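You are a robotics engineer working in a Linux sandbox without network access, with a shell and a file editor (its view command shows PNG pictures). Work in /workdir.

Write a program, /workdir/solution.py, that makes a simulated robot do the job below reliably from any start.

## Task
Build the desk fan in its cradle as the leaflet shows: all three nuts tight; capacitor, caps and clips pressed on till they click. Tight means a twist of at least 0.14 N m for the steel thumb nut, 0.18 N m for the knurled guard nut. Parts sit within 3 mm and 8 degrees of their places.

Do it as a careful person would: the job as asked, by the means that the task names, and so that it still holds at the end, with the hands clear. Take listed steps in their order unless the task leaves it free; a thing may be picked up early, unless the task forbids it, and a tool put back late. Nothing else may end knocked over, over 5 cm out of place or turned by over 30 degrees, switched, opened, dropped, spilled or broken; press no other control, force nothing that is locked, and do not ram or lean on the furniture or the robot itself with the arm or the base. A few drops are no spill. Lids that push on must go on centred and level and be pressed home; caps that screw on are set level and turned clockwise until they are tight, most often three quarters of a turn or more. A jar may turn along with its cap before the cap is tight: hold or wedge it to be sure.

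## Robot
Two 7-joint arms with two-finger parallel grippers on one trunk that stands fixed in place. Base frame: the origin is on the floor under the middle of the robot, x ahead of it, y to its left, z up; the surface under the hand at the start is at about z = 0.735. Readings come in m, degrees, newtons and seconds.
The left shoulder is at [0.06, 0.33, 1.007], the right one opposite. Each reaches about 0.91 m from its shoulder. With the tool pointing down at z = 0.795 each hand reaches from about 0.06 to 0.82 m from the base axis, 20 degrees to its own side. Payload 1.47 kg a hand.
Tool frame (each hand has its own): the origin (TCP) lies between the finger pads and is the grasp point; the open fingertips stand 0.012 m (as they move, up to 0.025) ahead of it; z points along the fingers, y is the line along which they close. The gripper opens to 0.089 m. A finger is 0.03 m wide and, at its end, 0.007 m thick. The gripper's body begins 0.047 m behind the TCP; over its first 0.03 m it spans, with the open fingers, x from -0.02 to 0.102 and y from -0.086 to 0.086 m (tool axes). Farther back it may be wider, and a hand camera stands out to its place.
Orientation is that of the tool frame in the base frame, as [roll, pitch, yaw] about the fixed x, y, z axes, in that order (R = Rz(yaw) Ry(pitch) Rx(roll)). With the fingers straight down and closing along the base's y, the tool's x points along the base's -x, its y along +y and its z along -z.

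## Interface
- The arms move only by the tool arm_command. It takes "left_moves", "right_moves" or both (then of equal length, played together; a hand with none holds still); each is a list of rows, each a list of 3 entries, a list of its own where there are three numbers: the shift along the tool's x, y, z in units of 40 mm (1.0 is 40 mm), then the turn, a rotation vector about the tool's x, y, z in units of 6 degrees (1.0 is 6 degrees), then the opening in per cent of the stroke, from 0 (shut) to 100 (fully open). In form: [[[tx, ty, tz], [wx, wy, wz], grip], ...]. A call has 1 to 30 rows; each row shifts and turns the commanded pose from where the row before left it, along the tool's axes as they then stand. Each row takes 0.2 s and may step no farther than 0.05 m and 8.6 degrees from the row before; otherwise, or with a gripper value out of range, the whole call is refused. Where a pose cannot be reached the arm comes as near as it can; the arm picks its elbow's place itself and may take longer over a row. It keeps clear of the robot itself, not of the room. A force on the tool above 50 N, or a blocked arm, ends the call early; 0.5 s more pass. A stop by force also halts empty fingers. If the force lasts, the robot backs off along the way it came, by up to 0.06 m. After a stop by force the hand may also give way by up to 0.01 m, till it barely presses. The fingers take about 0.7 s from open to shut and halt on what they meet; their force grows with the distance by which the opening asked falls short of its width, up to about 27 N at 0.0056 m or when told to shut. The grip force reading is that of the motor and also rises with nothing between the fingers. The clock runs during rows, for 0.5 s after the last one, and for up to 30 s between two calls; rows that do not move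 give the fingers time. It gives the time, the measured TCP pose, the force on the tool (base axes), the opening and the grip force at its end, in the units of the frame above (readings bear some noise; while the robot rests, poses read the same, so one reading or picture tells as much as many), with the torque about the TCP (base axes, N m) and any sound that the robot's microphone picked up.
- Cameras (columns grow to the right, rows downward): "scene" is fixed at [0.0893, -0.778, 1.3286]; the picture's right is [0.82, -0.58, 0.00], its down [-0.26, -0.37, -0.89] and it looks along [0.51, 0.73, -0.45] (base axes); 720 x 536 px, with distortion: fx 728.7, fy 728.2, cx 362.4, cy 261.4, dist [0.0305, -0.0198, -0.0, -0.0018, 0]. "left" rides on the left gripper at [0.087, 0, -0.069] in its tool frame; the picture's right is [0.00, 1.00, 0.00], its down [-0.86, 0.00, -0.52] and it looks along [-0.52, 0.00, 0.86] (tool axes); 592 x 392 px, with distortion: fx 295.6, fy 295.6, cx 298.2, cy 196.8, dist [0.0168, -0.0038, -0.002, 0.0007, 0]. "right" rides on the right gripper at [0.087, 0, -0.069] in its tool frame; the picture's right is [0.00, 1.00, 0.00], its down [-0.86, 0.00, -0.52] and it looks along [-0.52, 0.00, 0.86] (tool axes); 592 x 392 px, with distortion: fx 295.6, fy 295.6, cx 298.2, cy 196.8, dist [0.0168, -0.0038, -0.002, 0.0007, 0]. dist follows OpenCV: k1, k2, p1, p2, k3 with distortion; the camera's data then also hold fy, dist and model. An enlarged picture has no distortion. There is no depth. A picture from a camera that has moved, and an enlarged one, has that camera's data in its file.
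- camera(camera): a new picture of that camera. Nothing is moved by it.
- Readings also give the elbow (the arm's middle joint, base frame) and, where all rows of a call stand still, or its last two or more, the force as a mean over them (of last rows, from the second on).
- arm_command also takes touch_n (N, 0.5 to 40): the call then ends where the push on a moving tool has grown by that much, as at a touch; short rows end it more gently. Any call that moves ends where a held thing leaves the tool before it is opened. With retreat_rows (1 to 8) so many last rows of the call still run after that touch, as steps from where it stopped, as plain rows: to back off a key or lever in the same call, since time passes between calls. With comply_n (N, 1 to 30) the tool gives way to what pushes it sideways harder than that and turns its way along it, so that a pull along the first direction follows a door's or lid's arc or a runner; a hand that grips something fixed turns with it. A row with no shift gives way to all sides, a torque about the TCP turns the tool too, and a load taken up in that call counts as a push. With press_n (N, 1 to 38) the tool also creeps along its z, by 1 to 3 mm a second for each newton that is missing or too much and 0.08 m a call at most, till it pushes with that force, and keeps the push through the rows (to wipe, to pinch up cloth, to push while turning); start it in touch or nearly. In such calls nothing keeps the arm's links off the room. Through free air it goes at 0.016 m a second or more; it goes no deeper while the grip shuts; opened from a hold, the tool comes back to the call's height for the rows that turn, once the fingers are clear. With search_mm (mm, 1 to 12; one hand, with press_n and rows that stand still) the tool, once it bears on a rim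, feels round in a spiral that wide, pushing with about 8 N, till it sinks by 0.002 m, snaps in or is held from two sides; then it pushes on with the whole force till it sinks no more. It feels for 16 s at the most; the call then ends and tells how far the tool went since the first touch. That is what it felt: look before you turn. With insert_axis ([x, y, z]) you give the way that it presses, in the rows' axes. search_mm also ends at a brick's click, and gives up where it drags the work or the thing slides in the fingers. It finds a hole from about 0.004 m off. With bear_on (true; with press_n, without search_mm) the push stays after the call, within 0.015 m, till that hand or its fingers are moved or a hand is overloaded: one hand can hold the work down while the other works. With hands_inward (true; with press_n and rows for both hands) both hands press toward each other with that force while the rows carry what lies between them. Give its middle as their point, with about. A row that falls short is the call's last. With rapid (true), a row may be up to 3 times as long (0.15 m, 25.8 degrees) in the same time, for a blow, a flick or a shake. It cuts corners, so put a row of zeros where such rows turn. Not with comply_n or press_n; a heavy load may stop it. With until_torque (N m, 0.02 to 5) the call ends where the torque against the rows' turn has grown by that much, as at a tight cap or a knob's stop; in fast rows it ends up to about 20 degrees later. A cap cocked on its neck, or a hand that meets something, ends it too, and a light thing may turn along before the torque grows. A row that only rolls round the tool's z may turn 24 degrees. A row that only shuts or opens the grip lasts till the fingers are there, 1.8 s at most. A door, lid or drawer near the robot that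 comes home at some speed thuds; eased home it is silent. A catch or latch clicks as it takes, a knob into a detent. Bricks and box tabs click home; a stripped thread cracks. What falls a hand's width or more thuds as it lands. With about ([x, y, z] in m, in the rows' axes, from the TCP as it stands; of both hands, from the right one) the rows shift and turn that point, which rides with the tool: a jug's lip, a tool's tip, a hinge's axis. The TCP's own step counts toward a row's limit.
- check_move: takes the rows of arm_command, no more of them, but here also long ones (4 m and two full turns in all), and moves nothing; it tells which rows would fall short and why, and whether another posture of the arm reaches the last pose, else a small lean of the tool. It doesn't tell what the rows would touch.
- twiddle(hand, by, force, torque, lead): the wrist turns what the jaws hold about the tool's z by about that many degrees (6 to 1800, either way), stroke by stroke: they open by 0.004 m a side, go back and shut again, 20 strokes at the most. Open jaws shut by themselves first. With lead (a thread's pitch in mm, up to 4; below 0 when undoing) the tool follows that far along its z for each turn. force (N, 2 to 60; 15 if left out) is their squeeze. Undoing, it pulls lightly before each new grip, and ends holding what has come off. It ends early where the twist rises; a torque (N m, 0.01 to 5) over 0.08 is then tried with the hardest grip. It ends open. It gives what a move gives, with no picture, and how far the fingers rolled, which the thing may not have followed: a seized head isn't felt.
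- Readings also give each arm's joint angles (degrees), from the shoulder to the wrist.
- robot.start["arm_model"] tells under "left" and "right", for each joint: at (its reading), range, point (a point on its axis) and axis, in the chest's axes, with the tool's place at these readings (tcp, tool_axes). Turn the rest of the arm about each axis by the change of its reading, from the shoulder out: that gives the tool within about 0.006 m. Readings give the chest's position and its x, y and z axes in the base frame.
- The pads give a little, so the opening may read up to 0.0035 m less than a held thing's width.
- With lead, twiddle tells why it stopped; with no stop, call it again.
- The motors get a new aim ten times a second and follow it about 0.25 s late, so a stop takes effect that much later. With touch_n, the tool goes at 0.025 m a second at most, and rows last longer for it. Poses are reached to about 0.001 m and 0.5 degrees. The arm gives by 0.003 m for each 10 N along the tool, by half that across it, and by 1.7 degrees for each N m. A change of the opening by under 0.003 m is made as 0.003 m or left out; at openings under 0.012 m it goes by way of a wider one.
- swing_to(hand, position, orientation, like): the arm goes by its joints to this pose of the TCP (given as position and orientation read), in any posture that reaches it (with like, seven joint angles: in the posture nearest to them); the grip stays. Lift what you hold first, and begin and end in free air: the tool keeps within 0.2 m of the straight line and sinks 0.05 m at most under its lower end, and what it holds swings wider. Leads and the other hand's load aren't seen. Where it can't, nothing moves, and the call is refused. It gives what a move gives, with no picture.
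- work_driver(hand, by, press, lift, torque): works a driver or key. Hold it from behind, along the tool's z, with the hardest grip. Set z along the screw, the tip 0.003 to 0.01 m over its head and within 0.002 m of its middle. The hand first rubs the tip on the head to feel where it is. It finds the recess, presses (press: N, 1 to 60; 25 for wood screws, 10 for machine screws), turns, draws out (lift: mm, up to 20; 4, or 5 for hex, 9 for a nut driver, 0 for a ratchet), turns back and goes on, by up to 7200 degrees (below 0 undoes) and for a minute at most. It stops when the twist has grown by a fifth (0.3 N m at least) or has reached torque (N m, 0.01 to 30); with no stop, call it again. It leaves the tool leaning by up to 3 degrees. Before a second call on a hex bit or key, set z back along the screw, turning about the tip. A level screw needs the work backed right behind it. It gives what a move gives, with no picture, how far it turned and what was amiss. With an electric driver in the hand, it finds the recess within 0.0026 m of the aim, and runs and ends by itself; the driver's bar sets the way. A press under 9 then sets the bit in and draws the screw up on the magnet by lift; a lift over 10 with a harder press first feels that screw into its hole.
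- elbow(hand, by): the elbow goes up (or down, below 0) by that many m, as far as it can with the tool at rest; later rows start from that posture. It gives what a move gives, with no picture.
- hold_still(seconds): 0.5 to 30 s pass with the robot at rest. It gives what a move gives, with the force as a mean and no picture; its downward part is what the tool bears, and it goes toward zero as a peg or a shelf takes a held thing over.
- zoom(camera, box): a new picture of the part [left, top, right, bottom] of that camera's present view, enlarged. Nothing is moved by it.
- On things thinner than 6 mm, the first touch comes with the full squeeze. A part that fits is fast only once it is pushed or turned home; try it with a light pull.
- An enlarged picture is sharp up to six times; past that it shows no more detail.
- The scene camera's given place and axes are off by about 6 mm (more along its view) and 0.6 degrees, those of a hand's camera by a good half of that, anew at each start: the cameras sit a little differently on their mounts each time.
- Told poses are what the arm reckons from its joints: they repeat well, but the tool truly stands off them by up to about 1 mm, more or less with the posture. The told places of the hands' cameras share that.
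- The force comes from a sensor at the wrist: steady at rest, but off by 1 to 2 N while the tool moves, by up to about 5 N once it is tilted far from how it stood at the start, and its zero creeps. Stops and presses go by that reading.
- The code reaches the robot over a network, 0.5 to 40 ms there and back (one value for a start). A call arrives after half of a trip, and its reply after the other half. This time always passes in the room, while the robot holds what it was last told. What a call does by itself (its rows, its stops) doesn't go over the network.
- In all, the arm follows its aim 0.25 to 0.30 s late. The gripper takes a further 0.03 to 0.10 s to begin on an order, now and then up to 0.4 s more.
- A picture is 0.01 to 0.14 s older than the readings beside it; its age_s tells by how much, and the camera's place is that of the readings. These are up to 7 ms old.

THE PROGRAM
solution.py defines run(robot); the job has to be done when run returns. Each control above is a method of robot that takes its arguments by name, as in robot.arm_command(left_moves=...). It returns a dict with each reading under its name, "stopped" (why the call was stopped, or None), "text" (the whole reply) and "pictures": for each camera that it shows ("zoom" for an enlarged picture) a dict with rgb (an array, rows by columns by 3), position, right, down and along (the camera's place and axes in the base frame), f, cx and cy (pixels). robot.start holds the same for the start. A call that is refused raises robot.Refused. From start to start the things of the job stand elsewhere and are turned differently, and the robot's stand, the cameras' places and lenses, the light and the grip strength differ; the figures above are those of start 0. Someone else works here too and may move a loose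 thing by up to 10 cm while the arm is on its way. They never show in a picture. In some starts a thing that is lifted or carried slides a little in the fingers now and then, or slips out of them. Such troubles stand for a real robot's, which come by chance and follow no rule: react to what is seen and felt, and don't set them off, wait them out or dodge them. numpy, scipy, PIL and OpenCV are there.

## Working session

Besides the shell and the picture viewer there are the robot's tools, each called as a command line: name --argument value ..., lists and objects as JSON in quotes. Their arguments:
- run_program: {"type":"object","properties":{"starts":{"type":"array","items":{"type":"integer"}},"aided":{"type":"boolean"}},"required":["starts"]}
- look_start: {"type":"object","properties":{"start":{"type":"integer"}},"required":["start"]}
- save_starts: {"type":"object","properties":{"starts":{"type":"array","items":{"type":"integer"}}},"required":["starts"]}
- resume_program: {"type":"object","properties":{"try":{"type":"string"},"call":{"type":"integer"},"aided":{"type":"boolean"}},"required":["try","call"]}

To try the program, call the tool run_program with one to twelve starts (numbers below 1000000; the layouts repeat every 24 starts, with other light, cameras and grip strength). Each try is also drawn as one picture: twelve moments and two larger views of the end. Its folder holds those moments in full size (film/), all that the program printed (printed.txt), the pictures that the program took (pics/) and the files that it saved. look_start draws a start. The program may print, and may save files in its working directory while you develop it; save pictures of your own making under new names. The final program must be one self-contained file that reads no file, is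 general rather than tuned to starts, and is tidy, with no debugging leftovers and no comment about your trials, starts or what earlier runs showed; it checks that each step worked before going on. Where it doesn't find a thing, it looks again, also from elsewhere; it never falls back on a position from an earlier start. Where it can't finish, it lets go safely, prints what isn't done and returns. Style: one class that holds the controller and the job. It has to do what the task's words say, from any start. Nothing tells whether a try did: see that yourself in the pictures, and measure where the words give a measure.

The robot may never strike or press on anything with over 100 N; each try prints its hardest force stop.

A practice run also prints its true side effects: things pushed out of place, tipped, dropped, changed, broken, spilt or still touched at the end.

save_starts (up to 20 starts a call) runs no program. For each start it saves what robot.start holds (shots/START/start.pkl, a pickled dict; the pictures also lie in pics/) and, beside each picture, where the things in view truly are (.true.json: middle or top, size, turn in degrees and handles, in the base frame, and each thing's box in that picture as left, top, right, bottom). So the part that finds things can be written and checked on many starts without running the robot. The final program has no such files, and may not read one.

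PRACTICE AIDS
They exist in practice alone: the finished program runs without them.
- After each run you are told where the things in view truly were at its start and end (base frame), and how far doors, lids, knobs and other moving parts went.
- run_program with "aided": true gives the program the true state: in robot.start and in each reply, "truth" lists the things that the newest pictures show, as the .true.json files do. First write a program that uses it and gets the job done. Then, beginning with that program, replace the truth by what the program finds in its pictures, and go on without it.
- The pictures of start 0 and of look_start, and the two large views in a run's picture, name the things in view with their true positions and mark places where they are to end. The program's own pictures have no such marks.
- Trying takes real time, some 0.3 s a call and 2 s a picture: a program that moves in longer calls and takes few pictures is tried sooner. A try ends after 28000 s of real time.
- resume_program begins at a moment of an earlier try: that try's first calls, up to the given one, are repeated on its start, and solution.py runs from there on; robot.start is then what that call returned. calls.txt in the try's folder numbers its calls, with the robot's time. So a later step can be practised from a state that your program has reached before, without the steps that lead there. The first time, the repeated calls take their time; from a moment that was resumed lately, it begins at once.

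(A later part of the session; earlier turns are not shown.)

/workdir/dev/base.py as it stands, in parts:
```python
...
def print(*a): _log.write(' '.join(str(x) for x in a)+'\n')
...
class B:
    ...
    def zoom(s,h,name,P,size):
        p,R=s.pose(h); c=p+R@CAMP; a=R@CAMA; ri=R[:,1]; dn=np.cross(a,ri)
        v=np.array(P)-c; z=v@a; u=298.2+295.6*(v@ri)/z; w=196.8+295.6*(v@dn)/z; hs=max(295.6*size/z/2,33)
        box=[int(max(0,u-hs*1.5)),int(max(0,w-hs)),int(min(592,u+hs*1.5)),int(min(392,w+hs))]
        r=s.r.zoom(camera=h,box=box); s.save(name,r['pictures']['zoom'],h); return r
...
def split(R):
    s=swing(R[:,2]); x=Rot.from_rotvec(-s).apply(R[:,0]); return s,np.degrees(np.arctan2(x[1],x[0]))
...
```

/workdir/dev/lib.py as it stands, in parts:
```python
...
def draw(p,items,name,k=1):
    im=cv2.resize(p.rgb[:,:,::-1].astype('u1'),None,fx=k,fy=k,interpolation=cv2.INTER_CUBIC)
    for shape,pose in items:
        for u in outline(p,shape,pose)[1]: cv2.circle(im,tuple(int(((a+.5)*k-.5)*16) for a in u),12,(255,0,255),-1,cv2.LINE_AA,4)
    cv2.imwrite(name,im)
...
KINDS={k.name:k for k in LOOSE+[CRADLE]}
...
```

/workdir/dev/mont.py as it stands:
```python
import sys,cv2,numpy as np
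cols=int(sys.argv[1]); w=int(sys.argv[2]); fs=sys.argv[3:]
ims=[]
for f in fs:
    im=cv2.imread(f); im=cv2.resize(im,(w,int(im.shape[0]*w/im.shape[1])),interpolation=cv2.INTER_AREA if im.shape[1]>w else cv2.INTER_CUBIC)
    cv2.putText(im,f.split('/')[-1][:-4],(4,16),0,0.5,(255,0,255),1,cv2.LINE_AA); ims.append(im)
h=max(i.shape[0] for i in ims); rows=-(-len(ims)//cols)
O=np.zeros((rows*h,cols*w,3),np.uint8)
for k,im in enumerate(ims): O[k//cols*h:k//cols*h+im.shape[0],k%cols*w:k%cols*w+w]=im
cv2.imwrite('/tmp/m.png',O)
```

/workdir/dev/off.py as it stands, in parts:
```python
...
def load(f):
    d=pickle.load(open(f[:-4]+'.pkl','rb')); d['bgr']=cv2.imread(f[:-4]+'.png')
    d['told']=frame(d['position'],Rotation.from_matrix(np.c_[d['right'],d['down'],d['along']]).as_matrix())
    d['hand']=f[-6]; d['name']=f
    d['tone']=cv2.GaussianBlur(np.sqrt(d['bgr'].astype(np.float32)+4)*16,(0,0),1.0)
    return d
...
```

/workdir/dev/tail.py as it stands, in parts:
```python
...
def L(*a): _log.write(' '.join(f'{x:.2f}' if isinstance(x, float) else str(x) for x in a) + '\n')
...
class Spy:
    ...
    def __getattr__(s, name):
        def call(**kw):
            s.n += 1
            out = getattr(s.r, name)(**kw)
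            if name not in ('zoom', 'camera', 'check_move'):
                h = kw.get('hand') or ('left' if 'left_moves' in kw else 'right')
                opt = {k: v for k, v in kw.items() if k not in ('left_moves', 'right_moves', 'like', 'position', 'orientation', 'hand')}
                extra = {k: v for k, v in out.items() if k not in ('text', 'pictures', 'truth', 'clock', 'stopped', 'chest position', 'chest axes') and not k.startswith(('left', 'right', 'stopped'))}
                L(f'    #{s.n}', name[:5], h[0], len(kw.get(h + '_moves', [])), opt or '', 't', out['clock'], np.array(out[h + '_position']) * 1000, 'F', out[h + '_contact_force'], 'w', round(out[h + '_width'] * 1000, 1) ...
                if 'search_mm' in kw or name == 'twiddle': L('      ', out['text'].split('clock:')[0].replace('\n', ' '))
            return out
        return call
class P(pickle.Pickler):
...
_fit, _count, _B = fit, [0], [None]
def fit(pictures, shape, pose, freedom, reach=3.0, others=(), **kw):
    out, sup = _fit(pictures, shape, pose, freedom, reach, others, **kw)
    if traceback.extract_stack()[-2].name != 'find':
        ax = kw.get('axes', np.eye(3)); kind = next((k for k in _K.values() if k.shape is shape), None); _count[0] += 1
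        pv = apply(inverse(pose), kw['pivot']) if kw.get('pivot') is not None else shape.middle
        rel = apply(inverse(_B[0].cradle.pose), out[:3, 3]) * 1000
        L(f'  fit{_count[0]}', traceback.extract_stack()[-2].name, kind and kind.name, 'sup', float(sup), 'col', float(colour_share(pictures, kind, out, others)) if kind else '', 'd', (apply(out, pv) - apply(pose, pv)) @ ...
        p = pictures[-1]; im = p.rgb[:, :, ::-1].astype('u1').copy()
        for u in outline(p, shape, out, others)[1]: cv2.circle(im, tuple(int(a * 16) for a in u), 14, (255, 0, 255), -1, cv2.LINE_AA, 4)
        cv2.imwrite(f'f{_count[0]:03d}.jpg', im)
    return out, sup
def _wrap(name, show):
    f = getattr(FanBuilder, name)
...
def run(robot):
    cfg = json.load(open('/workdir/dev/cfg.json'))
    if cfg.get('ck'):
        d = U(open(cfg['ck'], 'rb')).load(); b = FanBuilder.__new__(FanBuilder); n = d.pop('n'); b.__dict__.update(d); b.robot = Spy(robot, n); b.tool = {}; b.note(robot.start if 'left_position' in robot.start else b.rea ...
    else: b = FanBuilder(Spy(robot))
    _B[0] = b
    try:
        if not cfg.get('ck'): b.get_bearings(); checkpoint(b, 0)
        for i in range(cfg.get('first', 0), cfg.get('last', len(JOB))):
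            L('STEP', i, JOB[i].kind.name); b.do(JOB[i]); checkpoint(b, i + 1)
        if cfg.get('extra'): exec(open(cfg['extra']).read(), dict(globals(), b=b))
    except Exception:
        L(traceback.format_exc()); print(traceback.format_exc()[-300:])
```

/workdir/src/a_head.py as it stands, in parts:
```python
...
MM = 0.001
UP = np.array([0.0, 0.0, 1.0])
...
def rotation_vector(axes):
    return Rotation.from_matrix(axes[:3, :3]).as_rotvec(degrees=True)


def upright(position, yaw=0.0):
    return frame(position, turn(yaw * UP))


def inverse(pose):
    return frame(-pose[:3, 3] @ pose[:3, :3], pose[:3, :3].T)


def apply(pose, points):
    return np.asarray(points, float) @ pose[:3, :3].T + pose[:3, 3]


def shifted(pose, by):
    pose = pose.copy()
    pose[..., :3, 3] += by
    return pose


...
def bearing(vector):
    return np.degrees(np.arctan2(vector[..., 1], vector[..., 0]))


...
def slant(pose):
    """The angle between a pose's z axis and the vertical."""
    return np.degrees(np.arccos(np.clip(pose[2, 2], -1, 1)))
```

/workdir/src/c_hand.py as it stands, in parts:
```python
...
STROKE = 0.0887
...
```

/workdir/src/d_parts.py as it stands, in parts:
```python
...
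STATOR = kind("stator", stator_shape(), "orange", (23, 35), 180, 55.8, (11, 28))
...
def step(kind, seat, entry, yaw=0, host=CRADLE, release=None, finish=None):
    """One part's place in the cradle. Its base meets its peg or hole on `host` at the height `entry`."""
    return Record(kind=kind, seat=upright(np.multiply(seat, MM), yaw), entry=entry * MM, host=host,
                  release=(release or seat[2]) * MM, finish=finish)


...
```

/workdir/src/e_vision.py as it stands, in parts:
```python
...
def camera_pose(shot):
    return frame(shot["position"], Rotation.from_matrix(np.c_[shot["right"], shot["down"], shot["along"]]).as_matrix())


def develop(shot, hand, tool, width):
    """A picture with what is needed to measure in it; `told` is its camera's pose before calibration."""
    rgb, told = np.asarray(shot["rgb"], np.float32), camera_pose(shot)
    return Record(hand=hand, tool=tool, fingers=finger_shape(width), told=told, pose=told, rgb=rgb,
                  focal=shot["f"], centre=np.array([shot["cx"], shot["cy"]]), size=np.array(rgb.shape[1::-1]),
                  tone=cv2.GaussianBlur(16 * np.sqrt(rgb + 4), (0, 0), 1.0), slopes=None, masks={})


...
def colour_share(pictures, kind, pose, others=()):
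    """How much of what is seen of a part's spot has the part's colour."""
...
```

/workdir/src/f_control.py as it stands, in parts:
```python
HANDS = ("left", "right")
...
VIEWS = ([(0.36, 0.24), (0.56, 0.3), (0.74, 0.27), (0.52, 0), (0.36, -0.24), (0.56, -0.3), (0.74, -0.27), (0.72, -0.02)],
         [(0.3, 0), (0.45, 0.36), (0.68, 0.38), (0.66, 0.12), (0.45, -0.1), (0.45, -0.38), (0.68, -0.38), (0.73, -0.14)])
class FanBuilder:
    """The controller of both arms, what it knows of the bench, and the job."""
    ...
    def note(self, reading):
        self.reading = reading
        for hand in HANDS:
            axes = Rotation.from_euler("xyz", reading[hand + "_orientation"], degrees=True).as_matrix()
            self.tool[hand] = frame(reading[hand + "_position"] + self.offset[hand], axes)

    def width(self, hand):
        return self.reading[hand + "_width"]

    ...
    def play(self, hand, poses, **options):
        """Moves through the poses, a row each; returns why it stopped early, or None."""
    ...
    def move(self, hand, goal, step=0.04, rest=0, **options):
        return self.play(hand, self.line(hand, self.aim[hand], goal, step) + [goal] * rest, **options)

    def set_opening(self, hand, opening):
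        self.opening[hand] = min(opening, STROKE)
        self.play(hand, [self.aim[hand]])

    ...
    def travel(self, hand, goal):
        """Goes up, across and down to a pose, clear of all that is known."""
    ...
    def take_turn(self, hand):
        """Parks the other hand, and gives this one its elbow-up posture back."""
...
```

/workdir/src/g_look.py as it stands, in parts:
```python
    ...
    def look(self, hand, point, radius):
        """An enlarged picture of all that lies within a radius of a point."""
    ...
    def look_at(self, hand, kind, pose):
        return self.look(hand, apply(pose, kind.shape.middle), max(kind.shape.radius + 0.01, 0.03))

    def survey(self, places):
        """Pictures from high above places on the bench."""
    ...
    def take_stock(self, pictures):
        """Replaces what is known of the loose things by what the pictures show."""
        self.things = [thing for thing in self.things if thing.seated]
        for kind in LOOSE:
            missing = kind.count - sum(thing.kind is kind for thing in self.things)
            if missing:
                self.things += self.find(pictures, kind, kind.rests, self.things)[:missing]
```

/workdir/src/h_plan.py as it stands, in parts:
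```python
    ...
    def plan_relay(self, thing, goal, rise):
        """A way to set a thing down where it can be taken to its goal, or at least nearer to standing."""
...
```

```bash
cd /workdir; W=330 dev/lg 90 | grep -v 'arm_c l [0-9]*  t'
```

```text
  plan 0s bronze bush ('left', (3.8), 0, 0, (7.3), 'open', 24, 'az', -15, -30)
    #52 arm_c r 30  t 103.20 [ 330.1 -399.9 1061.2] F [-0.2, -0.3, 0.2] w 88.70 0.10  
    #53 swing r 0  t 104.50 [ 330.5 -400.2 1061.2] F [-0.2, -0.1, 0.3] w 88.70 0.10  
  fit1 refit bronze bush sup 0.64 col 1.00 d [-0.6  1.6 -0. ] [-0. -0.  0.] at [170.4 295.2  -0.1] slant 0.00
    #58 arm_c l 5 {'touch_n': 6} t 113.10 [343.7 214.  766. ] F [0.1, -0.2, 0.4] w 23.60 0.10  
  fit2 refit bronze bush sup 0.62 col 1.00 d [0.  0.1 0.3] [-0. -0.  0.] at [170.5 295.1   0.2] slant 0.00
  fit3 weigh_up bronze bush sup 0.59 col 1.00 d [0.6 1.  1.1] [-0.   0.6  0. ] at [171.3 296.1  19.5] slant 0.51
  fit4 weigh_up bronze bush sup 0.61 col 1.00 d [-0.1  0.1  0.2] [0.  0.3 0. ] at [ 1.9  1.7 38.8] slant 0.21
  fit5 weigh_up bronze bush sup 0.62 col 1.00 d [-0.1  0.   0.1] [0.  0.1 0. ] at [ 2.2  1.4 39.6] slant 0.33
try (0, 0) [-0.1 -0.  30.6]
    #69 arm_c l 6 {'touch_n': 6} t 125.80 [639.6  44.6 788.9] F [-2.1, -0.4, 5.2] w 13.70 26.80  
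  got [ 0.2  0.7 21.7]
  fit6 weigh_up bronze bush sup 0.68 col 1.00 d [-0.1 -0.   0.1] [ 0.   0.2 -0. ] at [ 2.3  1.7 30.3] slant 0.09
try (1, 0) [ 0.2 -0.9 27.1]
    #74 arm_c l 6 {'touch_n': 6} t 130.80 [640.5  45.7 794.4] F [-0.3, 0.2, 0.7] w 13.70 27.10 stopped in row 4 (left hand): TOUCH 
  got [ 0.3 -0.8 27.1]
    #75 arm_c l 2 {'press_n': 8, 'search_mm': 4} t 135.80 [639.1  45.  788.9] F [-0.3, -0.1, 1.5] w 13.70 27.10 stopped in row 2 (left hand): it sank and bears again, or is held from two sides {'the left tool went since the first touch': [-0.0018, -0.0005, -0.0055]}
       
  searched [-0.1  0.5 21.6]
  fit7 weigh_up bronze bush sup 0.61 col 1.00 d [-0.   0.  -0.2] [ 0.1  0.5 -0. ] at [ 0.7  0.5 34.2] slant 1.19
try (-1, 0) [ 0.  -0.2 31.1]
    #80 arm_c l 6 {'touch_n': 6} t 141.40 [640.   44.7 789.1] F [-0.2, -0.7, 0.8] w 13.70 27.50 stopped in row 6 (left hand): TOUCH 
  got [ 0.2  0.6 22. ]
  fit8 weigh_up bronze bush sup 0.60 col 1.00 d [ 0.1  0.  -0.1] [ 0.1  0.2 -0. ] at [ 1.9  0.8 34.1] slant 0.20
try (2, 0) [ 1.4 -0.6 30.4]
    #85 arm_c l 6 {'touch_n': 6} t 146.60 [641.9  44.8 794.3] F [-0.2, 0.0, 0.3] w 13.70 26.90 stopped in row 5 (left hand): TOUCH 
  got [ 1.6 -0.8 27.3]
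    #86 arm_c l 2 {'press_n': 8, 'search_mm': 4} t 151.30 [639.1  43.9 788.9] F [-0.4, 0.1, 1.5] w 13.70 27.10 stopped in row 2 (left hand): it sank and bears again, or is held from two sides {'the left tool went since the first touch': [-0.0032, -0.0005, -0.0054]}
       
  searched [ 0.1  1.3 21.9]
  fit9 weigh_up bronze bush sup 0.61 col 1.00 d [-0.1 -0.  -0.1] [ 0.1  1.9 -0. ] at [ 0.4  1.4 34.1] slant 2.50
try (-2, 0) [-2.   0.4 30.5]
    #91 arm_c l 6 {'touch_n': 6} t 156.70 [639.   45.  793.7] F [-0.2, -0.1, 0.0] w 13.70 26.80 stopped in row 6 (left hand): TOUCH 
  got [-1.6  0.7 26.8]
    #92 arm_c l 2 {'press_n': 8, 'search_mm': 4} t 165.40 [638.   46.8 792.6] F [-0.2, -0.4, 0.4] w 13.70 26.50 stopped in row 2 (left hand): it sank and bears again, or is held from two sides {'the left tool went since the first touch': [-0.0011, 0.0016, -0.0008]}
       
  searched [-3.1  0.1 25.7]
  fit10 weigh_up bronze bush sup 0.58 col 0.86 d [-1.6  0.  -0.1] [-0.1 -1.9  0. ] at [ 4.1  6.2 38.3] slant 1.79
try (0, 1.5) [-0.2  1.7 30.6]
    #97 arm_c l 6 {'touch_n': 6} t 170.70 [640.7  43.  792.2] F [-0.2, 0.3, -0.2] w 13.70 26.80 stopped in row 6 (left hand): TOUCH 
  got [ 0.   1.6 25.5]
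    #98 arm_c l 2 {'press_n': 8, 'search_mm': 4} t 177.60 [639.1  44.1 788.9] F [-0.9, 0.6, 1.4] w 13.70 26.90 stopped in row 2 (left hand): it sank and bears again, or is held from two sides {'the left tool went since the first touch': [-0.0016, 0.0007, -0.0001]}
       
  searched [-1.2  1.3 22.1]
  fit11 weigh_up bronze bush sup 0.58 col 1.00 d [ 1.4 -0.  -0.6] [-0.  -3.4 -0. ] at [ 0.8  2.1 35.2] slant 1.93
try (0, -1.5) [ 0.8 -1.3 30.9]
    #103 arm_c l 6 {'touch_n': 6} t 182.90 [640.9  46.4 792.5] F [-0.4, 0.1, 0.5] w 13.70 26.70 stopped in row 6 (left hand): TOUCH 
  got [ 0.9 -1.6 26.3]
    #104 arm_c l 2 {'press_n': 8, 'search_mm': 4} t 197.70 [638.6  45.3 788.8] F [0.2, -0.2, 1.2] w 13.70 26.70 stopped in row 2 (left hand): it sank and bears again, or is held from two sides {'the left tool went since the first touch': [-0.0031, -0.0004, -0.0036]}
       
  searched [-0.7  0.6 22.6]
  fit12 weigh_up bronze bush sup 0.60 col 1.00 d [-0.4 -0.  -1.4] [-0.1  0.1 -0. ] at [ 1.9  2.1 36.1] slant 0.32
try (3, 1) [ 3.4  0.8 31.1]
    #109 arm_c l 6 {'touch_n': 6} t 203.10 [643.1  42.4 791. ] F [0.0, 0.0, 0.3] w 13.70 26.80 stopped in row 6 (left hand): TOUCH 
  got [ 4.5  0.9 26.3]
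    #110 arm_c l 2 {'press_n': 8, 'search_mm': 4} t 220.20 [637.7  43.7 788.8] F [1.0, 6.2, 11.2] w 13.70 26.90  {'the left tool went since the first touch': [-0.0058, 0.0017, -0.002]}
       
  searched [-0.7  2.1 24.1]
  fit13 weigh_up bronze bush sup 0.65 col 1.00 d [-0.5 -0.  -1.7] [-0.2 -0.4 -0. ] at [-3.   8.1 30. ] slant 0.75
```

```bash
cd /workdir; cat > src/i_job.py <<'P'

    # ------------------------------------------------------------ taking and placing

    def others(self, thing):
        return [other for other in self.things
                if other is not thing and np.linalg.norm((other.pose - thing.pose)[:3, 3]) < 0.22]

    def seated(self, kind):
        return next(thing for thing in self.things if thing.kind is kind and thing.seated)

    def refit(self, pictures, thing, freedom, reach, **options):
        """Measures a thing anew, close to where it was; tells whether the pictures show it there."""
        others = self.others(thing)
        pose, support = fit(pictures, thing.kind.shape, thing.pose, freedom, reach, others, **options)
        shown = support > 0.22 and colour_share(pictures, thing.kind, pose, others) > 0.55
        if shown:
            thing.pose = pose
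        return shown

    def take(self, thing, plan):
        """Picks a thing up as planned, after a close look at it."""
        hand, kind = plan.hand, thing.kind
        self.take_turn(hand)
        self.opening[hand] = min(plan.opening + 0.02, STROKE)
        self.travel(hand, shifted(thing.pose @ plan.grip, 0.06 * UP))
        level = [3, 3, 0.5, 0, 0, 3 * (kind.period > 0 or slant(thing.pose) > 45)]
        if not self.refit([self.look_at(hand, kind, thing.pose)], thing, level, 4):
            raise RuntimeError(f"the {kind.name} is not where it was")
        self.set_opening(hand, plan.opening)
        if (self.move(hand, shifted(thing.pose @ plan.grip, 0.015 * UP), step=0.015)
                or self.move(hand, thing.pose @ plan.grip, step=0.005, rest=1, touch_n=6)):
            raise RuntimeError(f"the fingers met something on the way to the {kind.name}")
        if not self.refit([self.look_at(hand, kind, thing.pose)], thing, level, 1.5):
            raise RuntimeError(f"the {kind.name} is not between the fingers")
        if np.linalg.norm((thing.pose @ plan.grip - self.tool[hand])[:3, 3]) > 1.5 * MM:
            self.move(hand, thing.pose @ plan.grip, rest=1)
        self.set_opening(hand, 0)
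        thing.held, thing.width = inverse(self.tool[hand]) @ thing.pose, self.width(hand)
        if not -4.5 * MM < thing.width - kind.width < 2 * MM:
            raise RuntimeError(f"the fingers did not close on the {kind.name}")
        self.load[hand] = thing
        self.move(hand, shifted(self.aim[hand], 0.02 * UP), step=0.007, rest=1)
        self.weigh_up(hand)

    def weigh_up(self, hand):
        """Measures how the load sits in the fingers."""
        thing = self.load[hand]
        if self.width(hand) < thing.width - 2 * MM:
            raise RuntimeError(f"the {thing.kind.name} has slipped out of the fingers")
        picture = self.look_at(hand, thing.kind, self.tool[hand] @ thing.held)
        tool = picture.tool
        thing.pose = tool @ thing.held
        pose, support = fit([picture], thing.kind.shape, thing.pose, [1, 1, 1, 1, 2, 1], 2, axes=tool[:3, :3],
                            pivot=apply(tool, (0, 0, 0.02)))
        if support > 0.25:
            thing.pose, thing.held = pose, inverse(tool) @ pose

    def tool_for(self, hand, goal):
        """The tool pose that brings the load to a pose."""
        return goal @ inverse(self.load[hand].held)

    def height(self, hand):
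        """How high the base of the load is above the bench."""
        return (self.tool[hand] @ self.load[hand].held)[2, 3] - self.table

    def let_go(self, hand, opening):
        thing = self.load[hand]
        thing.pose = self.tool[hand] @ thing.held
        self.set_opening(hand, opening)
        self.load[hand] = None

    def relay(self, thing, plan):
        """Sets the load down on the bench."""
        hand = plan.hand
        self.travel(hand, shifted(self.tool_for(hand, plan.goal), 0.012 * UP))
        self.weigh_up(hand)
        self.move(hand, shifted(self.tool_for(hand, plan.goal), -1 * MM * UP), step=0.003, touch_n=3)
        self.let_go(hand, plan.opening)
        thing.pose[2, 3] -= apply(thing.pose, thing.kind.shape.skin)[:, 2].min() - self.table
        self.move(hand, shifted(self.aim[hand], 0.06 * UP), step=0.015)

    def sight(self, hand, step, goal):
        """The goal as this camera has it from here, measured on the part that carries the peg or hole."""
        host = self.seated(step.host)
        mouth = np.r_[goal[:2, 3], self.table + step.entry]
        picture = self.look(hand, mouth, max(step.kind.shape.radius + 0.015, 0.045))
        pose, support = fit([picture], host.kind.shape, host.pose, [1, 1, 0.4, 0, 0, 0.3], 2, self.others(host))
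        return pose @ inverse(host.pose) @ goal if support > 0.25 else goal

    def insert(self, step, plan):
        """Brings the load over its peg or hole and lowers it to its seat."""
        hand = plan.hand

        def at(height):
            return self.tool_for(hand, shifted(goal, (self.table + height - goal[2, 3]) * UP))

        def down(start):
            heights = np.linspace(start, step.release - 3 * MM, int((start - step.release) / 0.004) + 3)
            self.play(hand, [at(height) for height in heights[1:]], touch_n=6)

        goal = plan.goal
        self.travel(hand, at(step.entry + 0.012))
        for _ in range(3):
            self.weigh_up(hand)
            goal = self.sight(hand, step, plan.goal)
            self.play(hand, [at(step.entry + rise * MM) for rise in (10, 8, 6, 4, 4)])
            self.aim[hand] = self.tool[hand]
            self.play(hand, [at(step.entry + 2 * MM)])
            down(step.entry + 2 * MM)
            if self.height(hand) > step.release + 1.5 * MM:
                self.play(hand, [self.aim[hand]] * 2, press_n=8, search_mm=3)
                self.aim[hand] = self.tool[hand]
            return self.height(hand)

    def fasten(self, step, hand):
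        if step.finish == "click":
            self.play(hand, [self.aim[hand]] * 8, press_n=30)
            self.aim[hand] = self.tool[hand]
        elif step.finish:
            self.note(self.robot.twiddle(hand=hand, by=1800, force=15, torque=1.4 * step.finish, lead=1.0))
            self.aim[hand] = self.tool[hand]

    def do(self, step):
        kind = step.kind
        seat = self.cradle.pose @ step.seat
        goal = shifted(seat, (step.release - step.seat[2, 3]) * UP)
        rise = step.entry - step.release + 0.008
        for _ in range(3):
            loose = [thing for thing in self.things if thing.kind is kind and not thing.seated]
            plans = [(self.plan(thing, thing.pose, goal, rise), thing) for thing in loose]
            plans = [entry for entry in plans if entry[0]]
            if plans:
                break
            thing = loose[0]
            plan = self.plan_relay(thing, goal, rise)
            self.take(thing, plan)
            self.relay(thing, plan)
        plan, thing = min(plans, key=lambda entry: entry[0].cost)
        self.take(thing, plan)
        self.insert(step, plan)
        hand = plan.hand
        self.fasten(step, hand)
        self.let_go(hand, plan.opening)
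        self.move(hand, shifted(self.aim[hand], 0.05 * UP), step=0.015, rest=1)
        thing.pose, thing.seated = shifted(plan.goal, (step.seat[2, 3] - step.release) * UP), True
        self.refit([self.look_at(hand, kind, thing.pose)], thing, [0.3, 0.3, 3, 2, 2, 1], 3, pivot=thing.pose[:3, 3])

    def recover(self):
        hand = self.working
        self.load[hand] = None
        self.move(hand, shifted(self.aim[hand], 0.06 * UP), step=0.015)
        self.opening[hand] = STROKE
        self.take_stock(self.survey(VIEWS[0]))

    def fit_part(self, step):
        for attempt in range(2):
            try:
                return self.do(step)
            except RuntimeError as setback:
                print(setback)
                if attempt or 'slipped' in str(setback): raise
                self.recover()
P
sed -i 's/b.do(JOB\[i\])/b.fit_part(JOB[i])/' dev/tail.py
python3 - <<'P'
p='/workdir/dev/tail.py'; s=open(p).read()
s=s.replace("if 'search_mm' in kw or name == 'twiddle': L('      ', out['text'].split('clock:')[0].replace('\\n', ' '))","if name == 'twiddle' or 'click' in out['text'] or 'sound' in out['text']: L('      ', ' | '.join(x for x in out['text'].split('\\n') if not x.startswith(('left_', 'right_', 'chest', 'clock'))))")
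s=s.replace("out['stopped'] or '').replace(","out['stopped'] or '').replace('it sank and bears again, or is held from two sides', 'SANK').replace(")
open(p,'w').write(s)
P
cat > dev/ls <<'P'
#!/bin/bash
# short log: no plain moves
d=${2:-$(ls /workdir/runs | tail -1)}; W=${W:-190} /workdir/dev/lg 100000 $d | grep -v 'arm_c . [0-9]*  t.*[0-9]  *$\|swing . 0  t.*[0-9]  *$\|^== check' | sed 's/stopped in row/row/; s/ (left hand)//; s/ (right hand)//; s/the left tool //; s/the right tool //; s/  */ /g; s/\[ /[/g' | tail -${1:-60}
P
chmod +x dev/ls; dev/mk 9 011_start0 0
```

```text
['== checkpoint 0 call 51']
```

resume_program --try "011_start0" --call 51

```text
start 0: the program ran to its end; ended at 431 s after 194 calls; force stops 0; side effects: none; picture: runs/013_start0/film.png
truly, at the start (base frame, m): bronze bush middle [0.345, 0.213, 0.741], turned 150.0 degrees; oil wick ring middle [0.541, -0.021, 0.739], turned 175.0 degrees; motor stator middle [0.409, -0.156, 0.753], turned 39.0 degrees; motor rotor middle [0.702, 0.096, 0.795], turned -148.0 degrees; thrust collar middle [0.762, 0.054, 0.74], turned 48.0 degrees; spacer sleeve middle [0.52, 0.049, 0.741], turned -14.0 degrees; spacer sleeve middle [0.558, -0.291, 0.741], turned 50.0 degrees; motor end bell middle [0.644, -0.093, 0.754], turned 175.0 degrees; rear fan guard middle [0.76, 0.298, 0.757], turned -90.0 degrees; fan propeller middle [0.585, 0.335, 0.744], turned -90.0 degrees; front fan guard middle [0.75, -0.229, 0.754], turned 0.0 degrees; steel thumb nut middle [0.605, 0.149, 0.741], turned -62.0 degrees; steel thumb nut middle [0.784, 0.004, 0.741], turned 4.0 degrees; motor capacitor middle [0.709, 0.004, 0.743], turned -63.0 degrees; knurled guard nut middle [0.547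, 0.234, 0.74], turned -88.0 degrees; spinner cap middle [0.52, 0.131, 0.742], turned -53.0 degrees
truly, at the end (base frame, m): bronze bush middle [0.64, 0.044, 0.762], turned 122.0 degrees; motor stator middle [0.598, 0.018, 0.792], turned 152.0 degrees; motor rotor middle [0.709, -0.034, 0.752], turned 111.0 degrees; spacer sleeve middle [0.52, 0.049, 0.741], turned -14.0 degrees; spacer sleeve middle [0.558, -0.291, 0.741], turned 50.0 degrees; motor end bell middle [0.644, -0.093, 0.754], turned 174.0 degrees; fan propeller middle [0.585, 0.335, 0.744], turned -90.0 degrees; front fan guard middle [0.75, -0.229, 0.754], turned 0.0 degrees; steel thumb nut middle [0.784, 0.004, 0.741], turned 4.0 degrees; motor capacitor middle [0.709, 0.004, 0.743], turned -63.0 degrees; knurled guard nut middle [0.547, 0.234, 0.74], turned -88.0 degrees; spinner cap middle [0.52, 0.131, 0.742], turned -53.0 degrees; rim clip middle [0.478, 0.035, 0.743], turned -139.0 degrees; rim clip middle [0.532, -0.064, 0.743], turned 82.0 degrees; heating plate middle [0.575, -0.47, 0.745], turned -90.0 degrees; desk fan leaflet middle [0.95, 0.012, 0.868], turned -91.0 degrees
the stator is not between the fingers
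the spacer sleeve is not between the fingers
the spacer sleeve is not between the fingers
lf.do(step)
           ~~~~~~~^^^^^^
  File "solution.py", line 1200, in do
    self.take(thing, plan)
    ~~~~~~~~~^^^^^^^^^^^^^
  File "solution.py", line 1095, in take
    raise RuntimeError(f"the {kind.name} is not between the fingers")
RuntimeError: the spacer sleeve is not between the fingers
```

```bash
cd /workdir; W=260 dev/ls 140 | grep -v 'refit.*col 1.00.*slant 0.00'
```

```text
STEP 0 bronze bush
 plan 0s bronze bush ('left', (3.8), 0, 0, (7.3), 'open', 24, 'az', -15, -30)
 #58 arm_c l 5 {'touch_n': 6} t 113.20 [344.4 214. 766.5] F [0.0, 0.1, 0.1] w 23.60 0.10 
 fit3 weigh_up bronze bush sup 0.58 col 1.00 d [1. 1.1 1. ] [-0. 0.4 -0. ] at [171.7 296.7 20.1] slant 0.33
 fit4 weigh_up bronze bush sup 0.61 col 1.00 d [-0. 0.1 0.1] [-0. 0.3 0. ] at [1.8 1.1 39.2] slant 0.38
 fit5 sight cradle sup 0.55 col 0.74 d [-0.3 0.2 -0.1] [-0. 0. -0.] at [0.3 0.3 -0.1] slant 0.00
 #68 arm_c l 4 {'touch_n': 6} t 125.20 [639.5 44.6 788.8] F [-0.6, -0.4, 0.9] w 13.70 26.70 row 4: TOUCH 
 insert 14s height 22.42
 fit6 refit bronze bush sup 0.67 col 1.00 d [-0.1 -0.1 0.6] [0.4 -1. -0. ] at [-0.1 0.1 22.6] slant 1.13
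STEP 1 oil wick ring
 plan 1s oil wick ring ('left', (3.4), 0, 0, (1.5), 'open', 44, 'az', 30, -75)
 #78 arm_c l 5 {'touch_n': 6} t 137.90 [540.1 -19.8 760.7] F [-0.1, 0.0, 0.0] w 44.10 0.00 
 fit9 weigh_up oil wick ring sup 0.50 col 0.77 d [0.8 0.2 0.6] [-0. -1.3 -0. ] at [-63.6 100.3 19.9] slant 1.39
 fit10 weigh_up oil wick ring sup 0.53 col 0.68 d [-0.1 0.1 0.1] [0.1 -0.4 0. ] at [1.8 0.9 45.7] slant 0.43
 fit11 sight cradle sup 0.53 col 1.00 d [-0.1 0.2 -0.1] [-0. 0. -0.] at [0.2 0.1 -0.1] slant 0.00
 #89 arm_c l 5 {'touch_n': 6} t 150.90 [640. 45.9 782.1] F [-1.5, 0.3, 3.4] w 33.60 26.90 
 insert 10s height 20.71
 fit12 refit oil wick ring sup 0.58 col 1.00 d [0.2 0.3 0.7] [-1.2 0.1 0. ] at [0.3 -0.2 22.7] slant 1.16
STEP 2 stator
 plan 0s stator ('left', (1.5), 0, 0, (11.0), 'open', 66, 'az', -126, -75)
 #99 arm_c l 5 {'touch_n': 6} t 164.30 [408.2 -154.6 768.1] F [-0.1, 0.0, 0.1] w 65.90 0.10 
 fit14 refit stator sup 0.06 col 0.00 d [0.4 -0.4 -0. ] [-0. 0. 0.1] at [-198.9 230.4 1.1] slant 0.00
 take_stock 36s rear guard 0.61 [760. 299.] 0; front guard 0.63 [752. -228.] 0; propeller 0.66 [584. 344.] 0; stator 0.59 [362. -184.] 0; end bell 0.66 [644. -93.] 0; wooden stand 0.66 [804. -90.] 0; badge cap 0.56 [716. 156.] 0; guard nut 0.60 [547. 234.] 
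 plan 0s stator ('right', (1.4), 0, 0, (11.0), 'open', 66, 'az', 12, 60)
 #140 arm_c r 5 {'touch_n': 6} t 252.10 [362.6 -185.3 770.6] F [-0.4, -0.2, 0.1] w 65.90 0.10 
 fit17 weigh_up stator sup 0.55 col 0.97 d [-1. 1.2 -0. ] [0.2 0.2 0.1] at [-227.3 278.7 21.3] slant 0.20
 fit18 weigh_up stator sup 0.25 col 0.37 d [1. -0.3 1.6] [-0.9 1.8 -0.9] at [2.3 -0.3 90. ] slant 1.75
 fit19 sight cradle sup 0.57 col 0.88 d [0.3 1. -0.1] [0. 0. 0.1] at [1. -0.3 -0.1] slant 0.00
 #150 arm_c r 14 {'touch_n': 6} t 264.10 [640.4 45.4 853.3] F [-0.3, -0.5, -1.9] w 54.70 25.70 row 3: TOUCH 
 #151 arm_c r 2 {'press_n': 8, 'search_mm': 3} t 268.20 [639. 43.2 847.3] F [-0.6, 0.3, -1.6] w 54.70 25.40 row 2: SANK {'went since the first touch': [-0.0015, -0.0019, -0.006]}
 insert 18s height 76.65
 fit20 refit stator sup 0.14 col 0.47 d [-0. 0. -0.6] [-0.6 -0.6 0.1] at [0. 0. 32.4] slant 0.86
STEP 3 rotor
 plan 0s rotor ('left', (1.1), 0, 0, (66.0), 'open', 18, 'az', -15, -30)
 #162 arm_c l 5 {'touch_n': 6} t 289.90 [700. 97.1 824.3] F [-0.3, -0.2, -0.1] w 18.10 0.20 
 fit23 weigh_up rotor sup 0.40 col 1.00 d [0.6 1. 0.7] [-0.6 1.1 0. ] at [53.2 -60.6 19.2] slant 1.13
 fit24 weigh_up rotor sup 0.45 col 1.00 d [0.4 0.6 0.2] [0.7 -0.3 -0. ] at [2.1 1.6 80. ] slant 0.95
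 fit25 sight cradle sup 0.54 col 0.25 d [-0. 0. -0.] [-0. 0. 0.] at [0. 0. -0.] slant 0.00
 #173 arm_c l 14 {'touch_n': 6} t 300.30 [639. 45.8 884. ] F [0.0, -0.2, -1.3] w 7.60 26.90 row 6: TOUCH 
 #174 arm_c l 2 {'press_n': 8, 'search_mm': 3} t 310.70 [637.9 49.7 852.6] F [0.1, -0.1, 0.9] w 7.60 26.90 row 2: SANK {'went since the first touch': [-0.0017, 0.0038, -0.0313]}
 insert 23s height 26.95
 fit26 refit rotor sup 0.11 col 0.32 d [0. 0. -2.1] [1.4 0.4 0. ] at [0. -0. 20.9] slant 1.48
STEP 4 thrust collar
 plan 0s thrust collar ('left', (3.9), -12, 0, (3.0), 'open', 28, 'az', -15, -30)
 #184 arm_c l 5 {'touch_n': 6} t 324.40 [755.4 56.7 765. ] F [0.0, 0.0, 0.0] w 27.90 0.10 
 fit29 weigh_up thrust collar sup 0.47 col 0.29 d [1.1 1.1 0.9] [-0.1 0.4 0. ] at [11.3 -120.5 19.3] slant 0.36
 fit30 weigh_up thrust collar sup 0.50 col 0.24 d [0.1 0. -0.1] [0. 0.2 0. ] at [1.8 2. 155.3] slant 0.21
 fit31 sight rotor sup 0.14 col 0.07 d [-0. -0.2 -0. ] [0. 0. -0.] at [-0.2 0. 23. ] slant 0.00
 #195 arm_c l 20 {'touch_n': 6} t 338.90 [636.1 47.3 835.7] F [-0.2, 0.0, -0.1] w 17.70 27.00 
 insert 11s height 69.91
 fit32 refit thrust collar sup 0.10 col 0.29 d [-0. 0. 1.7] [-0.2 -0.2 -0. ] at [0. 0. 62.7] slant 0.28
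STEP 5 spacer sleeve
 plan 0s spacer sleeve ('left', (2.2), 0, 0, (2.5), 'open', 23, 'az', -30, -75)
 plan 1s spacer sleeve ('right', (5.7), -12, 8, (2.5), 'open', 23, 'az', 0, 75)
 #203 arm_c l 5 {'touch_n': 6} t 350.00 [519.3 50.1 761.3] F [-0.2, 0.1, 0.2] w 22.40 0.10 
 fit34 refit spacer sleeve sup 0.02 col 0.00 d [0.3 -0.7 -0. ] [0. -0. 0.] at [6.3 120.7 -0.1] slant 0.00
 take_stock 16s rear guard 0.61 [760. 299.] 0; front guard 0.65 [750. -227.] 0; propeller 0.66 [584. 345.] 0; end bell 0.66 [644. -93.] 0; wooden stand 0.67 [804. -90.] 0; badge cap 0.57 [716. 156.] 0; guard nut 0.61 [547. 234.] 0; spinner cap 0.55 [520. 130
 plan 0s spacer sleeve ('left', (2.5), 0, 0, (2.5), 'open', 23, 'az', -30, -75)
 plan 0s spacer sleeve ('right', (5.4), -12, 8, (2.5), 'open', 23, 'az', 0, 75)
 #244 arm_c l 5 {'touch_n': 6} t 430.70 [517.9 50.4 760.7] F [-0.6, 0.2, 0.6] w 22.40 0.00 
 fit36 refit spacer sleeve sup 0.03 col 0.00 d [-1.7 0.7 0.1] [0. -0. 0.] at [7.6 122.8 0. ] slant 0.00
Traceback (most recent call last):
RuntimeError: the spacer sleeve is not between the fingers
```

```bash
cd /workdir/runs/013_start0; python3 ../../dev/mont.py 3 480 f017.jpg f018.jpg f020.jpg f029.jpg f033.jpg f034.jpg; grep -n '#14[1-9]\|#15[0-3]' log.txt | cut -c1-130
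```

```text
87:    #142 arm_c r 1  t 253.70 [ 362.7 -185.2  770.7] F [-0.4, -0.4, 0.5] w 55.70 26.70  
88:    #143 arm_c r 4  t 255.10 [ 362.2 -185.   790.5] F [-0.5, -0.2, -3.3] w 55.70 27.00  
90:    #145 arm_c r 23  t 260.40 [640.   44.3 860.9] F [-0.7, -0.4, -3.2] w 54.70 24.90  
93:    #148 arm_c r 5  t 262.20 [641.   44.6 854.5] F [-0.5, -0.7, -2.7] w 54.70 25.60  
94:    #149 arm_c r 1  t 263.00 [640.8  45.  854. ] F [0.1, -0.9, -0.9] w 54.70 25.20  
95:    #150 arm_c r 14 {'touch_n': 6} t 264.10 [640.4  45.4 853.3] F [-0.3, -0.5, -1.9] w 54.70 25.70 stopped in row 3 (right hand
96:    #151 arm_c r 2 {'press_n': 8, 'search_mm': 3} t 268.20 [639.   43.2 847.3] F [-0.6, 0.3, -1.6] w 54.70 25.40 stopped in row
98:    #152 arm_c r 1  t 269.10 [639.1  43.1 847.4] F [-0.6, -0.2, 0.0] w 65.50 0.00  
99:    #153 arm_c r 5  t 270.70 [639.1  43.4 897.1] F [-0.4, -0.1, -0.1] w 65.50 0.00  
```

View /tmp/m.png

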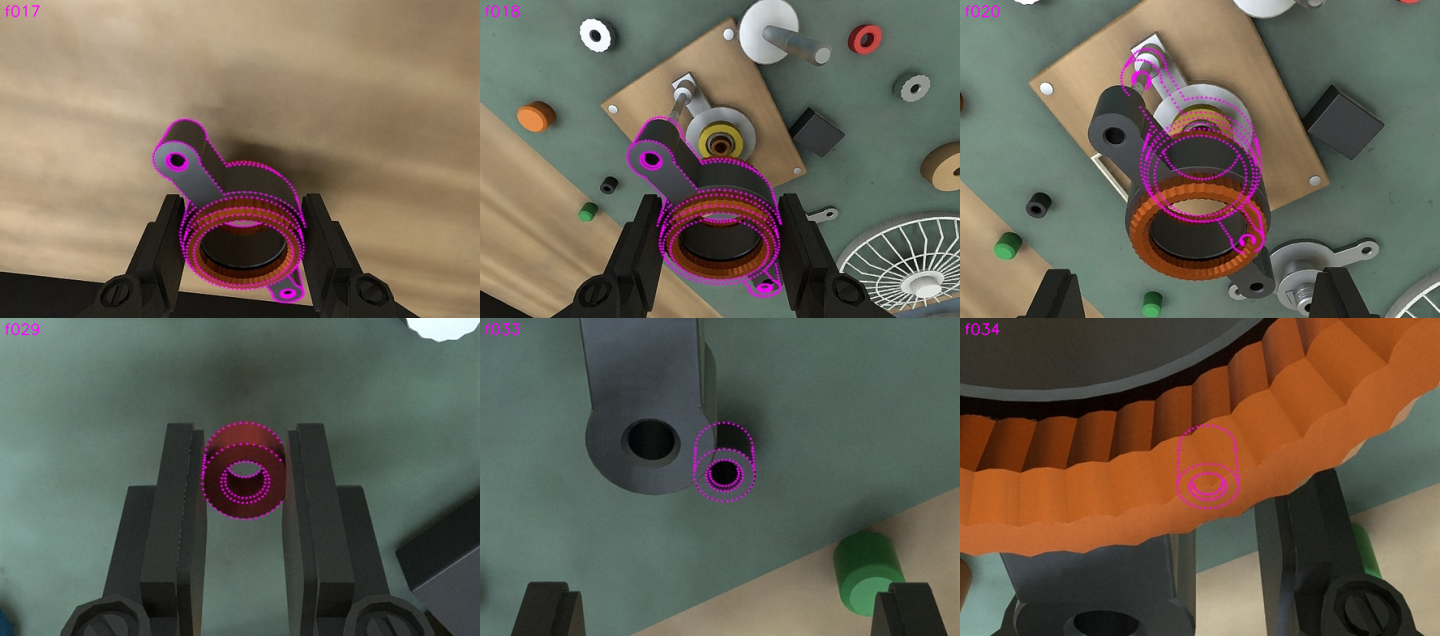

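```bash
cd /workdir; python3 - <<'P'
p='/workdir/dev/tail.py'; s=open(p).read()
s=s.replace("        cv2.imwrite(f'f{_count[0]:03d}.jpg', im)\n","""        cv2.imwrite(f'f{_count[0]:03d}.jpg', im)
        P(open(f'f{_count[0]:03d}.pkl', 'wb')).dump(dict(pic={k: (v.astype('u1') if k == 'rgb' else v) for k, v in p.__dict__.items() if k not in ('tone', 'slopes', 'masks')}, kind=kind, pose=pose, out=out, others=[Record(kind=o.kind, pose=o.pose) for o in others], cradle=_B[0].cradle.pose))
""")
open(p,'w').write(s)
P
cat >> dev/lib.py <<'P'
class U(pickle.Unpickler):
    def persistent_load(s,n): return KINDS[n]
def loadfit(run,n):
    d=Record(**U(open(glob.glob(f'/workdir/runs/{run}*/f{n:03d}.pkl')[0],'rb')).load()); p=d.pic=Record(**d.pic)
    p.rgb=p.rgb.astype('f4'); p.tone=cv2.GaussianBlur(16*np.sqrt(p.rgb+4),(0,0),1.0); p.slopes=None; p.masks={}; return d
def ck(run,n):
    b=FanBuilder.__new__(FanBuilder); b.__dict__.update(U(open(glob.glob(f'/workdir/runs/{run}*/ck_{n}.pkl')[0],'rb')).load()); return b
P
ls runs/013_start0/pics | sed -n '30,50p' | tr '\n' ' '; grep -n zoom runs/013_start0/calls.txt | sed -n '30,38p' | cut -c1-120
```

```text
122_zoom.png 128_zoom.json 128_zoom.png 129_zoom.json 129_zoom.png 131_zoom.json 131_zoom.png 132_zoom.json 132_zoom.png 136_zoom.json 136_zoom.png 137_zoom.json 137_zoom.png 140_zoom.json 140_zoom.png 141_zoom.json 141_zoom.png 146_zoom.json 146_zoom.png 147_zoom.json 147_zoom.png 71:71 127.8 s zoom
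75:75 134.1 s zoom
79:79 138.0 s zoom
83:83 141.9 s zoom
85:85 146.8 s zoom
86:86 146.9 s zoom
92:92 153.5 s zoom
96:96 160.4 s zoom
100:100 164.3 s zoom
```

```bash
cd /workdir; cat > /tmp/a.py <<'P'
exec(open('/workdir/dev/lib.py').read())
b=ck('013',2); 
fs=sorted(glob.glob('/workdir/runs/013_start0/pics/*zoom.json'))
def pic(pos):
    out=[]
    for f in fs:
        j=json.load(open(f)); told=shifted(camera_pose(j),b.offset['right']); tool=told@inverse(b.camera['right'])
        if np.linalg.norm(tool[:3,3]-pos)<4e-3:
            j['rgb']=cv2.imread(f[:-5]+'.png')[:,:,::-1]; p=develop(j,'right',tool,0.055); p.pose=told@b.mount['right']; out.append(p)
    return out
A=pic([.3622,-.185,.7905])[0]; B=pic([.640,.0443,.8609])[0]
T=upright([.3612,-.1842,b.table+.0213],41)
T,s=fit([A],STATOR.shape,T,[3]*6,4); H=inverse(A.tool)@T; print(s,H[:3,3]*1e3,rotation_vector(H))
for fr,reach in (([3]*6,2),([4,2,4,3,8,5],4),([4,2,4,3,8,5],7)):
    T2,s=fit([B],STATOR.shape,B.tool@H,fr,reach,axes=B.tool[:3,:3],pivot=apply(B.tool,(0,0,.015))); H2=inverse(B.tool)@T2; print(s,(H2-H)[:3,3]*1e3,rotation_vector(H2@inverse(H)))
draw(B,[(STATOR.shape,T2)],'/tmp/t.png',2); cv2.imwrite('/tmp/m.png',cv2.imread('/tmp/t.png')[250:,300:900])
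P
OMP_NUM_THREADS=1 python3 /tmp/a.py
```

```text
0.5478710305188794 [-0.71  0.75 32.43] [173.78 -46.63  -0.23]
0.27874701224747545 [1.84 0.74 1.62] [-2.52  2.49 -1.24]
0.30879073376188987 [0.21 0.35 4.74] [-2.23  1.86 -3.  ]
0.5285974166823808 [ 0.15 -0.07  4.65] [ 0.09  0.51 -3.68]
```

```bash
cd /workdir; cat > /tmp/a.py <<'P'
exec(open('/workdir/dev/lib.py').read())
b=ck('013',2); print(b.camera['left'][:3,3]*1e3,b.camera['right'][:3,3]*1e3,b.offset)
import re
log=open('/workdir/runs/013_start0/log.txt').read()
R={int(m[0]):(m[1],np.array(m[2].split(),float)) for m in re.findall(r'#(\d+) \w+ (\w) .*? t [\d.]+ \[(.*?)\]',log)}
calls=[int(l.split()[0]) for l in open('/workdir/runs/013_start0/calls.txt') if 'zoom' in l and int(l.split()[0])>51]
fs=sorted(glob.glob('/workdir/runs/013_start0/pics/*zoom.json')); fs=fs[-len(calls):]
for n,f in list(zip(calls,fs))[:16]+list(zip(calls,fs))[32:40]:
    if n-1 not in R: continue
    h={'l':'left','r':'right'}[R[n-1][0]]; tool=camera_pose(json.load(open(f)))@inverse(b.camera[h]); d=tool[:3,3]*1e3-R[n-1][1]; print(n,h,d,d@tool[:3,:3])
P
OMP_NUM_THREADS=1 python3 /tmp/a.py
```

```text
[ 87.42   0.86 -69.55] [ 86.2   0.7 -70.7] {'left': array([ 0., -0.,  0.]), 'right': array([-0.,  0., -0.])}
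55 left [-1.42  1.66  0.24] [-1.8  -1.23 -0.24]
59 left [-1.51  1.79  0.24] [-1.93 -1.33 -0.24]
62 left [-1.43  2.18  0.55] [-1.94 -1.73 -0.55]
64 left [-1.21  2.08  0.65] [-2.09 -1.2  -0.64]
71 left [-1.12  1.52  0.58] [-1.74 -0.75 -0.55]
75 left [-1.9   1.17  0.38] [-1.07 -1.96 -0.37]
79 left [-1.99  0.97 -0.02] [-1.24 -1.83  0.03]
83 left [-1.86  0.83  0.27] [-1.2  -1.65 -0.26]
85 left [-0.28  1.47  0.39] [-1.49 -0.11 -0.42]
92 left [-0.3   1.99  0.43] [-1.99 -0.23 -0.48]
96 left [0.26 0.87 0.35] [-0.86  0.29 -0.35]
100 left [0.29 0.86 0.15] [-0.86  0.27 -0.15]
105 left [-1.83  1.79  0.05] [-1.71 -1.78 -0.67]
144 right [ 0.57  1.52 -0.11] [ 0.86 -1.38  0.11]
146 right [-0.15  1.59 -0.29] [ 1.3  -0.92  0.28]
154 right [ 0.09  1.39 -0.12] [ 1.24 -0.63  0.08]
159 left [-1.25  1.84  0.72] [-1.69 -1.44 -0.72]
163 left [-1.24  1.89  0.23] [-1.7  -1.49 -0.22]
167 left [-1.54  1.96  0.41] [-2.   -1.49 -0.41]
169 left [-1.    1.89  0.29] [-1.82 -1.13 -0.24]
```

```bash
cd /workdir; cat > /tmp/a.py <<'P'
exec(open('/workdir/dev/lib.py').read())
import re
for run,first in (('011_start0',0),('013_start0',51),('009_start4',0)):
  log=open(f'/workdir/runs/{run}/log.txt').read()
  R={int(m[0]):(m[1],np.array(m[2].split(),float)) for m in re.findall(r'#(\d+) \w+ (\w) .*? t [\d.]+ \[(.*?)\]',log)}
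  calls=[int(l.split()[0]) for l in open(f'/workdir/runs/{run}/calls.txt') if 'zoom' in l and int(l.split()[0])>first]
  fs=sorted(glob.glob(f'/workdir/runs/{run}/pics/*zoom.json')); fs=fs[-len(calls):]
  b=ck(run[:3],1 if first else 0)
  for h in HANDS:
    rows=[]
    for n,f in zip(calls,fs):
        if n-1 in R and R[n-1][0]==h[0]:
            c=camera_pose(json.load(open(f))); ax=c[:3,:3]@b.camera[h][:3,:3].T; rows.append((n,ax,c[:3,3]*1e3-R[n-1][1]))
    A=np.vstack([np.c_[np.eye(3),r[1]] for r in rows]); y=np.concatenate([r[2] for r in rows]); x=np.linalg.lstsq(A,y,rcond=None)[0]
    print(run,h,len(rows),x,'rms',(y-A@x).reshape(-1,3).std(0),'start',b.camera[h][:3,3]*1e3)
    if run[:3]=='011':
        for r in rows[:14]: print('  ',r[0],r[2]@r[1],R[r[0]-1][1],round(float(bearing(r[1][:,0]))))
s=pickle.load(open('/workdir/shots/0/start.pkl','rb')); print({k:v for k,v in s['pictures']['left'].items() if k!='rgb'}, s['left_position'], s['arm_model']['left']['tcp'])
P
OMP_NUM_THREADS=1 python3 /tmp/a.py
```

```text
011_start0 left 22 [ -0.84   0.77   0.21  86.62   0.01 -69.72] rms [0.18 0.2  0.18] start [ 87.42   0.86 -69.55]
   4 [ 85.91  -0.81 -70.19] [ 301.5  240.  1040.5] 0
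   7 [ 85.56  -0.89 -69.86] [ 502.5  300.  1040.4] 0
   10 [ 85.87  -1.13 -70.41] [ 681.4  270.4 1039.6] 0
   13 [ 86.2   -0.46 -70.25] [ 462.8    0.4 1040.2] 0
   30 [ 87.33   1.04 -69.81] [634.   44.6 922. ] -166
   32 [ 85.98   0.98 -69.7 ] [619.7 -13.9 908.9] -106
   34 [ 85.53   0.21 -70.19] [621.   80.7 917.7] -66
   36 [ 86.36  -1.23 -70.17] [599.3  36.  917.3] 14
   40 [ 86.56  -1.16 -70.26] [672.8  95.3 908.7] 54
   42 [ 87.74  -0.79 -69.58] [634.9  48.6 922.1] 114
   55 [ 85.83  -0.55 -69.84] [344.  212.4 825.7] -15
   59 [ 85.66  -0.32 -69.88] [344.2 214.1 765.9] -15
   63 [ 85.69  -0.28 -69.83] [344.  214.2 787. ] -15
   65 [ 85.8   -0.16 -69.79] [640.4  44.1 805.5] -30
011_start0 right 6 [  0.58   0.75   1.16  86.47  -0.04 -69.47] rms [0.06 0.15 0.14] start [ 86.2   0.7 -70.7]
   17 [ 87.33  -0.93 -70.51] [ 301.8 -239.6 1040.4] 0
   20 [ 87.44  -0.54 -70.44] [ 501.9 -299.9 1040.4] 0
   23 [ 87.35  -0.96 -70.14] [ 681.9 -269.6 1040.5] 0
   26 [ 87.53  -0.65 -70.43] [ 662.8  -21.9 1040.4] 0
   47 [ 87.4   -0.91 -70.09] [597.8  49.5 917.2] -7
   51 [ 87.88   0.28 -70.08] [625.2   8.4 917.5] 73
013_start0 left 34 [ -0.86   0.77   0.38  86.61   0.01 -69.53] rms [0.12 0.18 0.17] start [ 87.42   0.86 -69.55]
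013_start0 right 13 [  0.4    0.71   0.92  86.68  -0.06 -69.69] rms [0.17 0.09 0.18] start [ 86.2   0.7 -70.7]
009_start4 left 14 [ -0.16  -1.12   0.24  86.74  -0.01 -69.63] rms [0.12 0.12 0.12] start [ 86.9   -1.05 -69.4 ]
009_start4 right 10 [ -0.97  -0.05   1.33  86.66  -0.16 -69.3 ] rms [0.17 0.11 0.15] start [ 87.5    0.15 -70.2 ]
{'position': array([0.37, 0.26, 1.08]), 'right': array([-0.,  1., -0.]), 'down': array([0.86, 0.  , 0.51]), 'along': array([ 0.51, -0.  , -0.86]), 'f': 295.6, 'cx': 298.2, 'cy': 196.8, 'fy': 295.6, 'dist': array([ 0.02, -0.  , -0.  ,  0.  ,  0.  ]), 'model': 'radial', 'age_s': 0.033} [0.4542, 0.2546, 1.015] [0.4544, 0.2545, 0.008]
```

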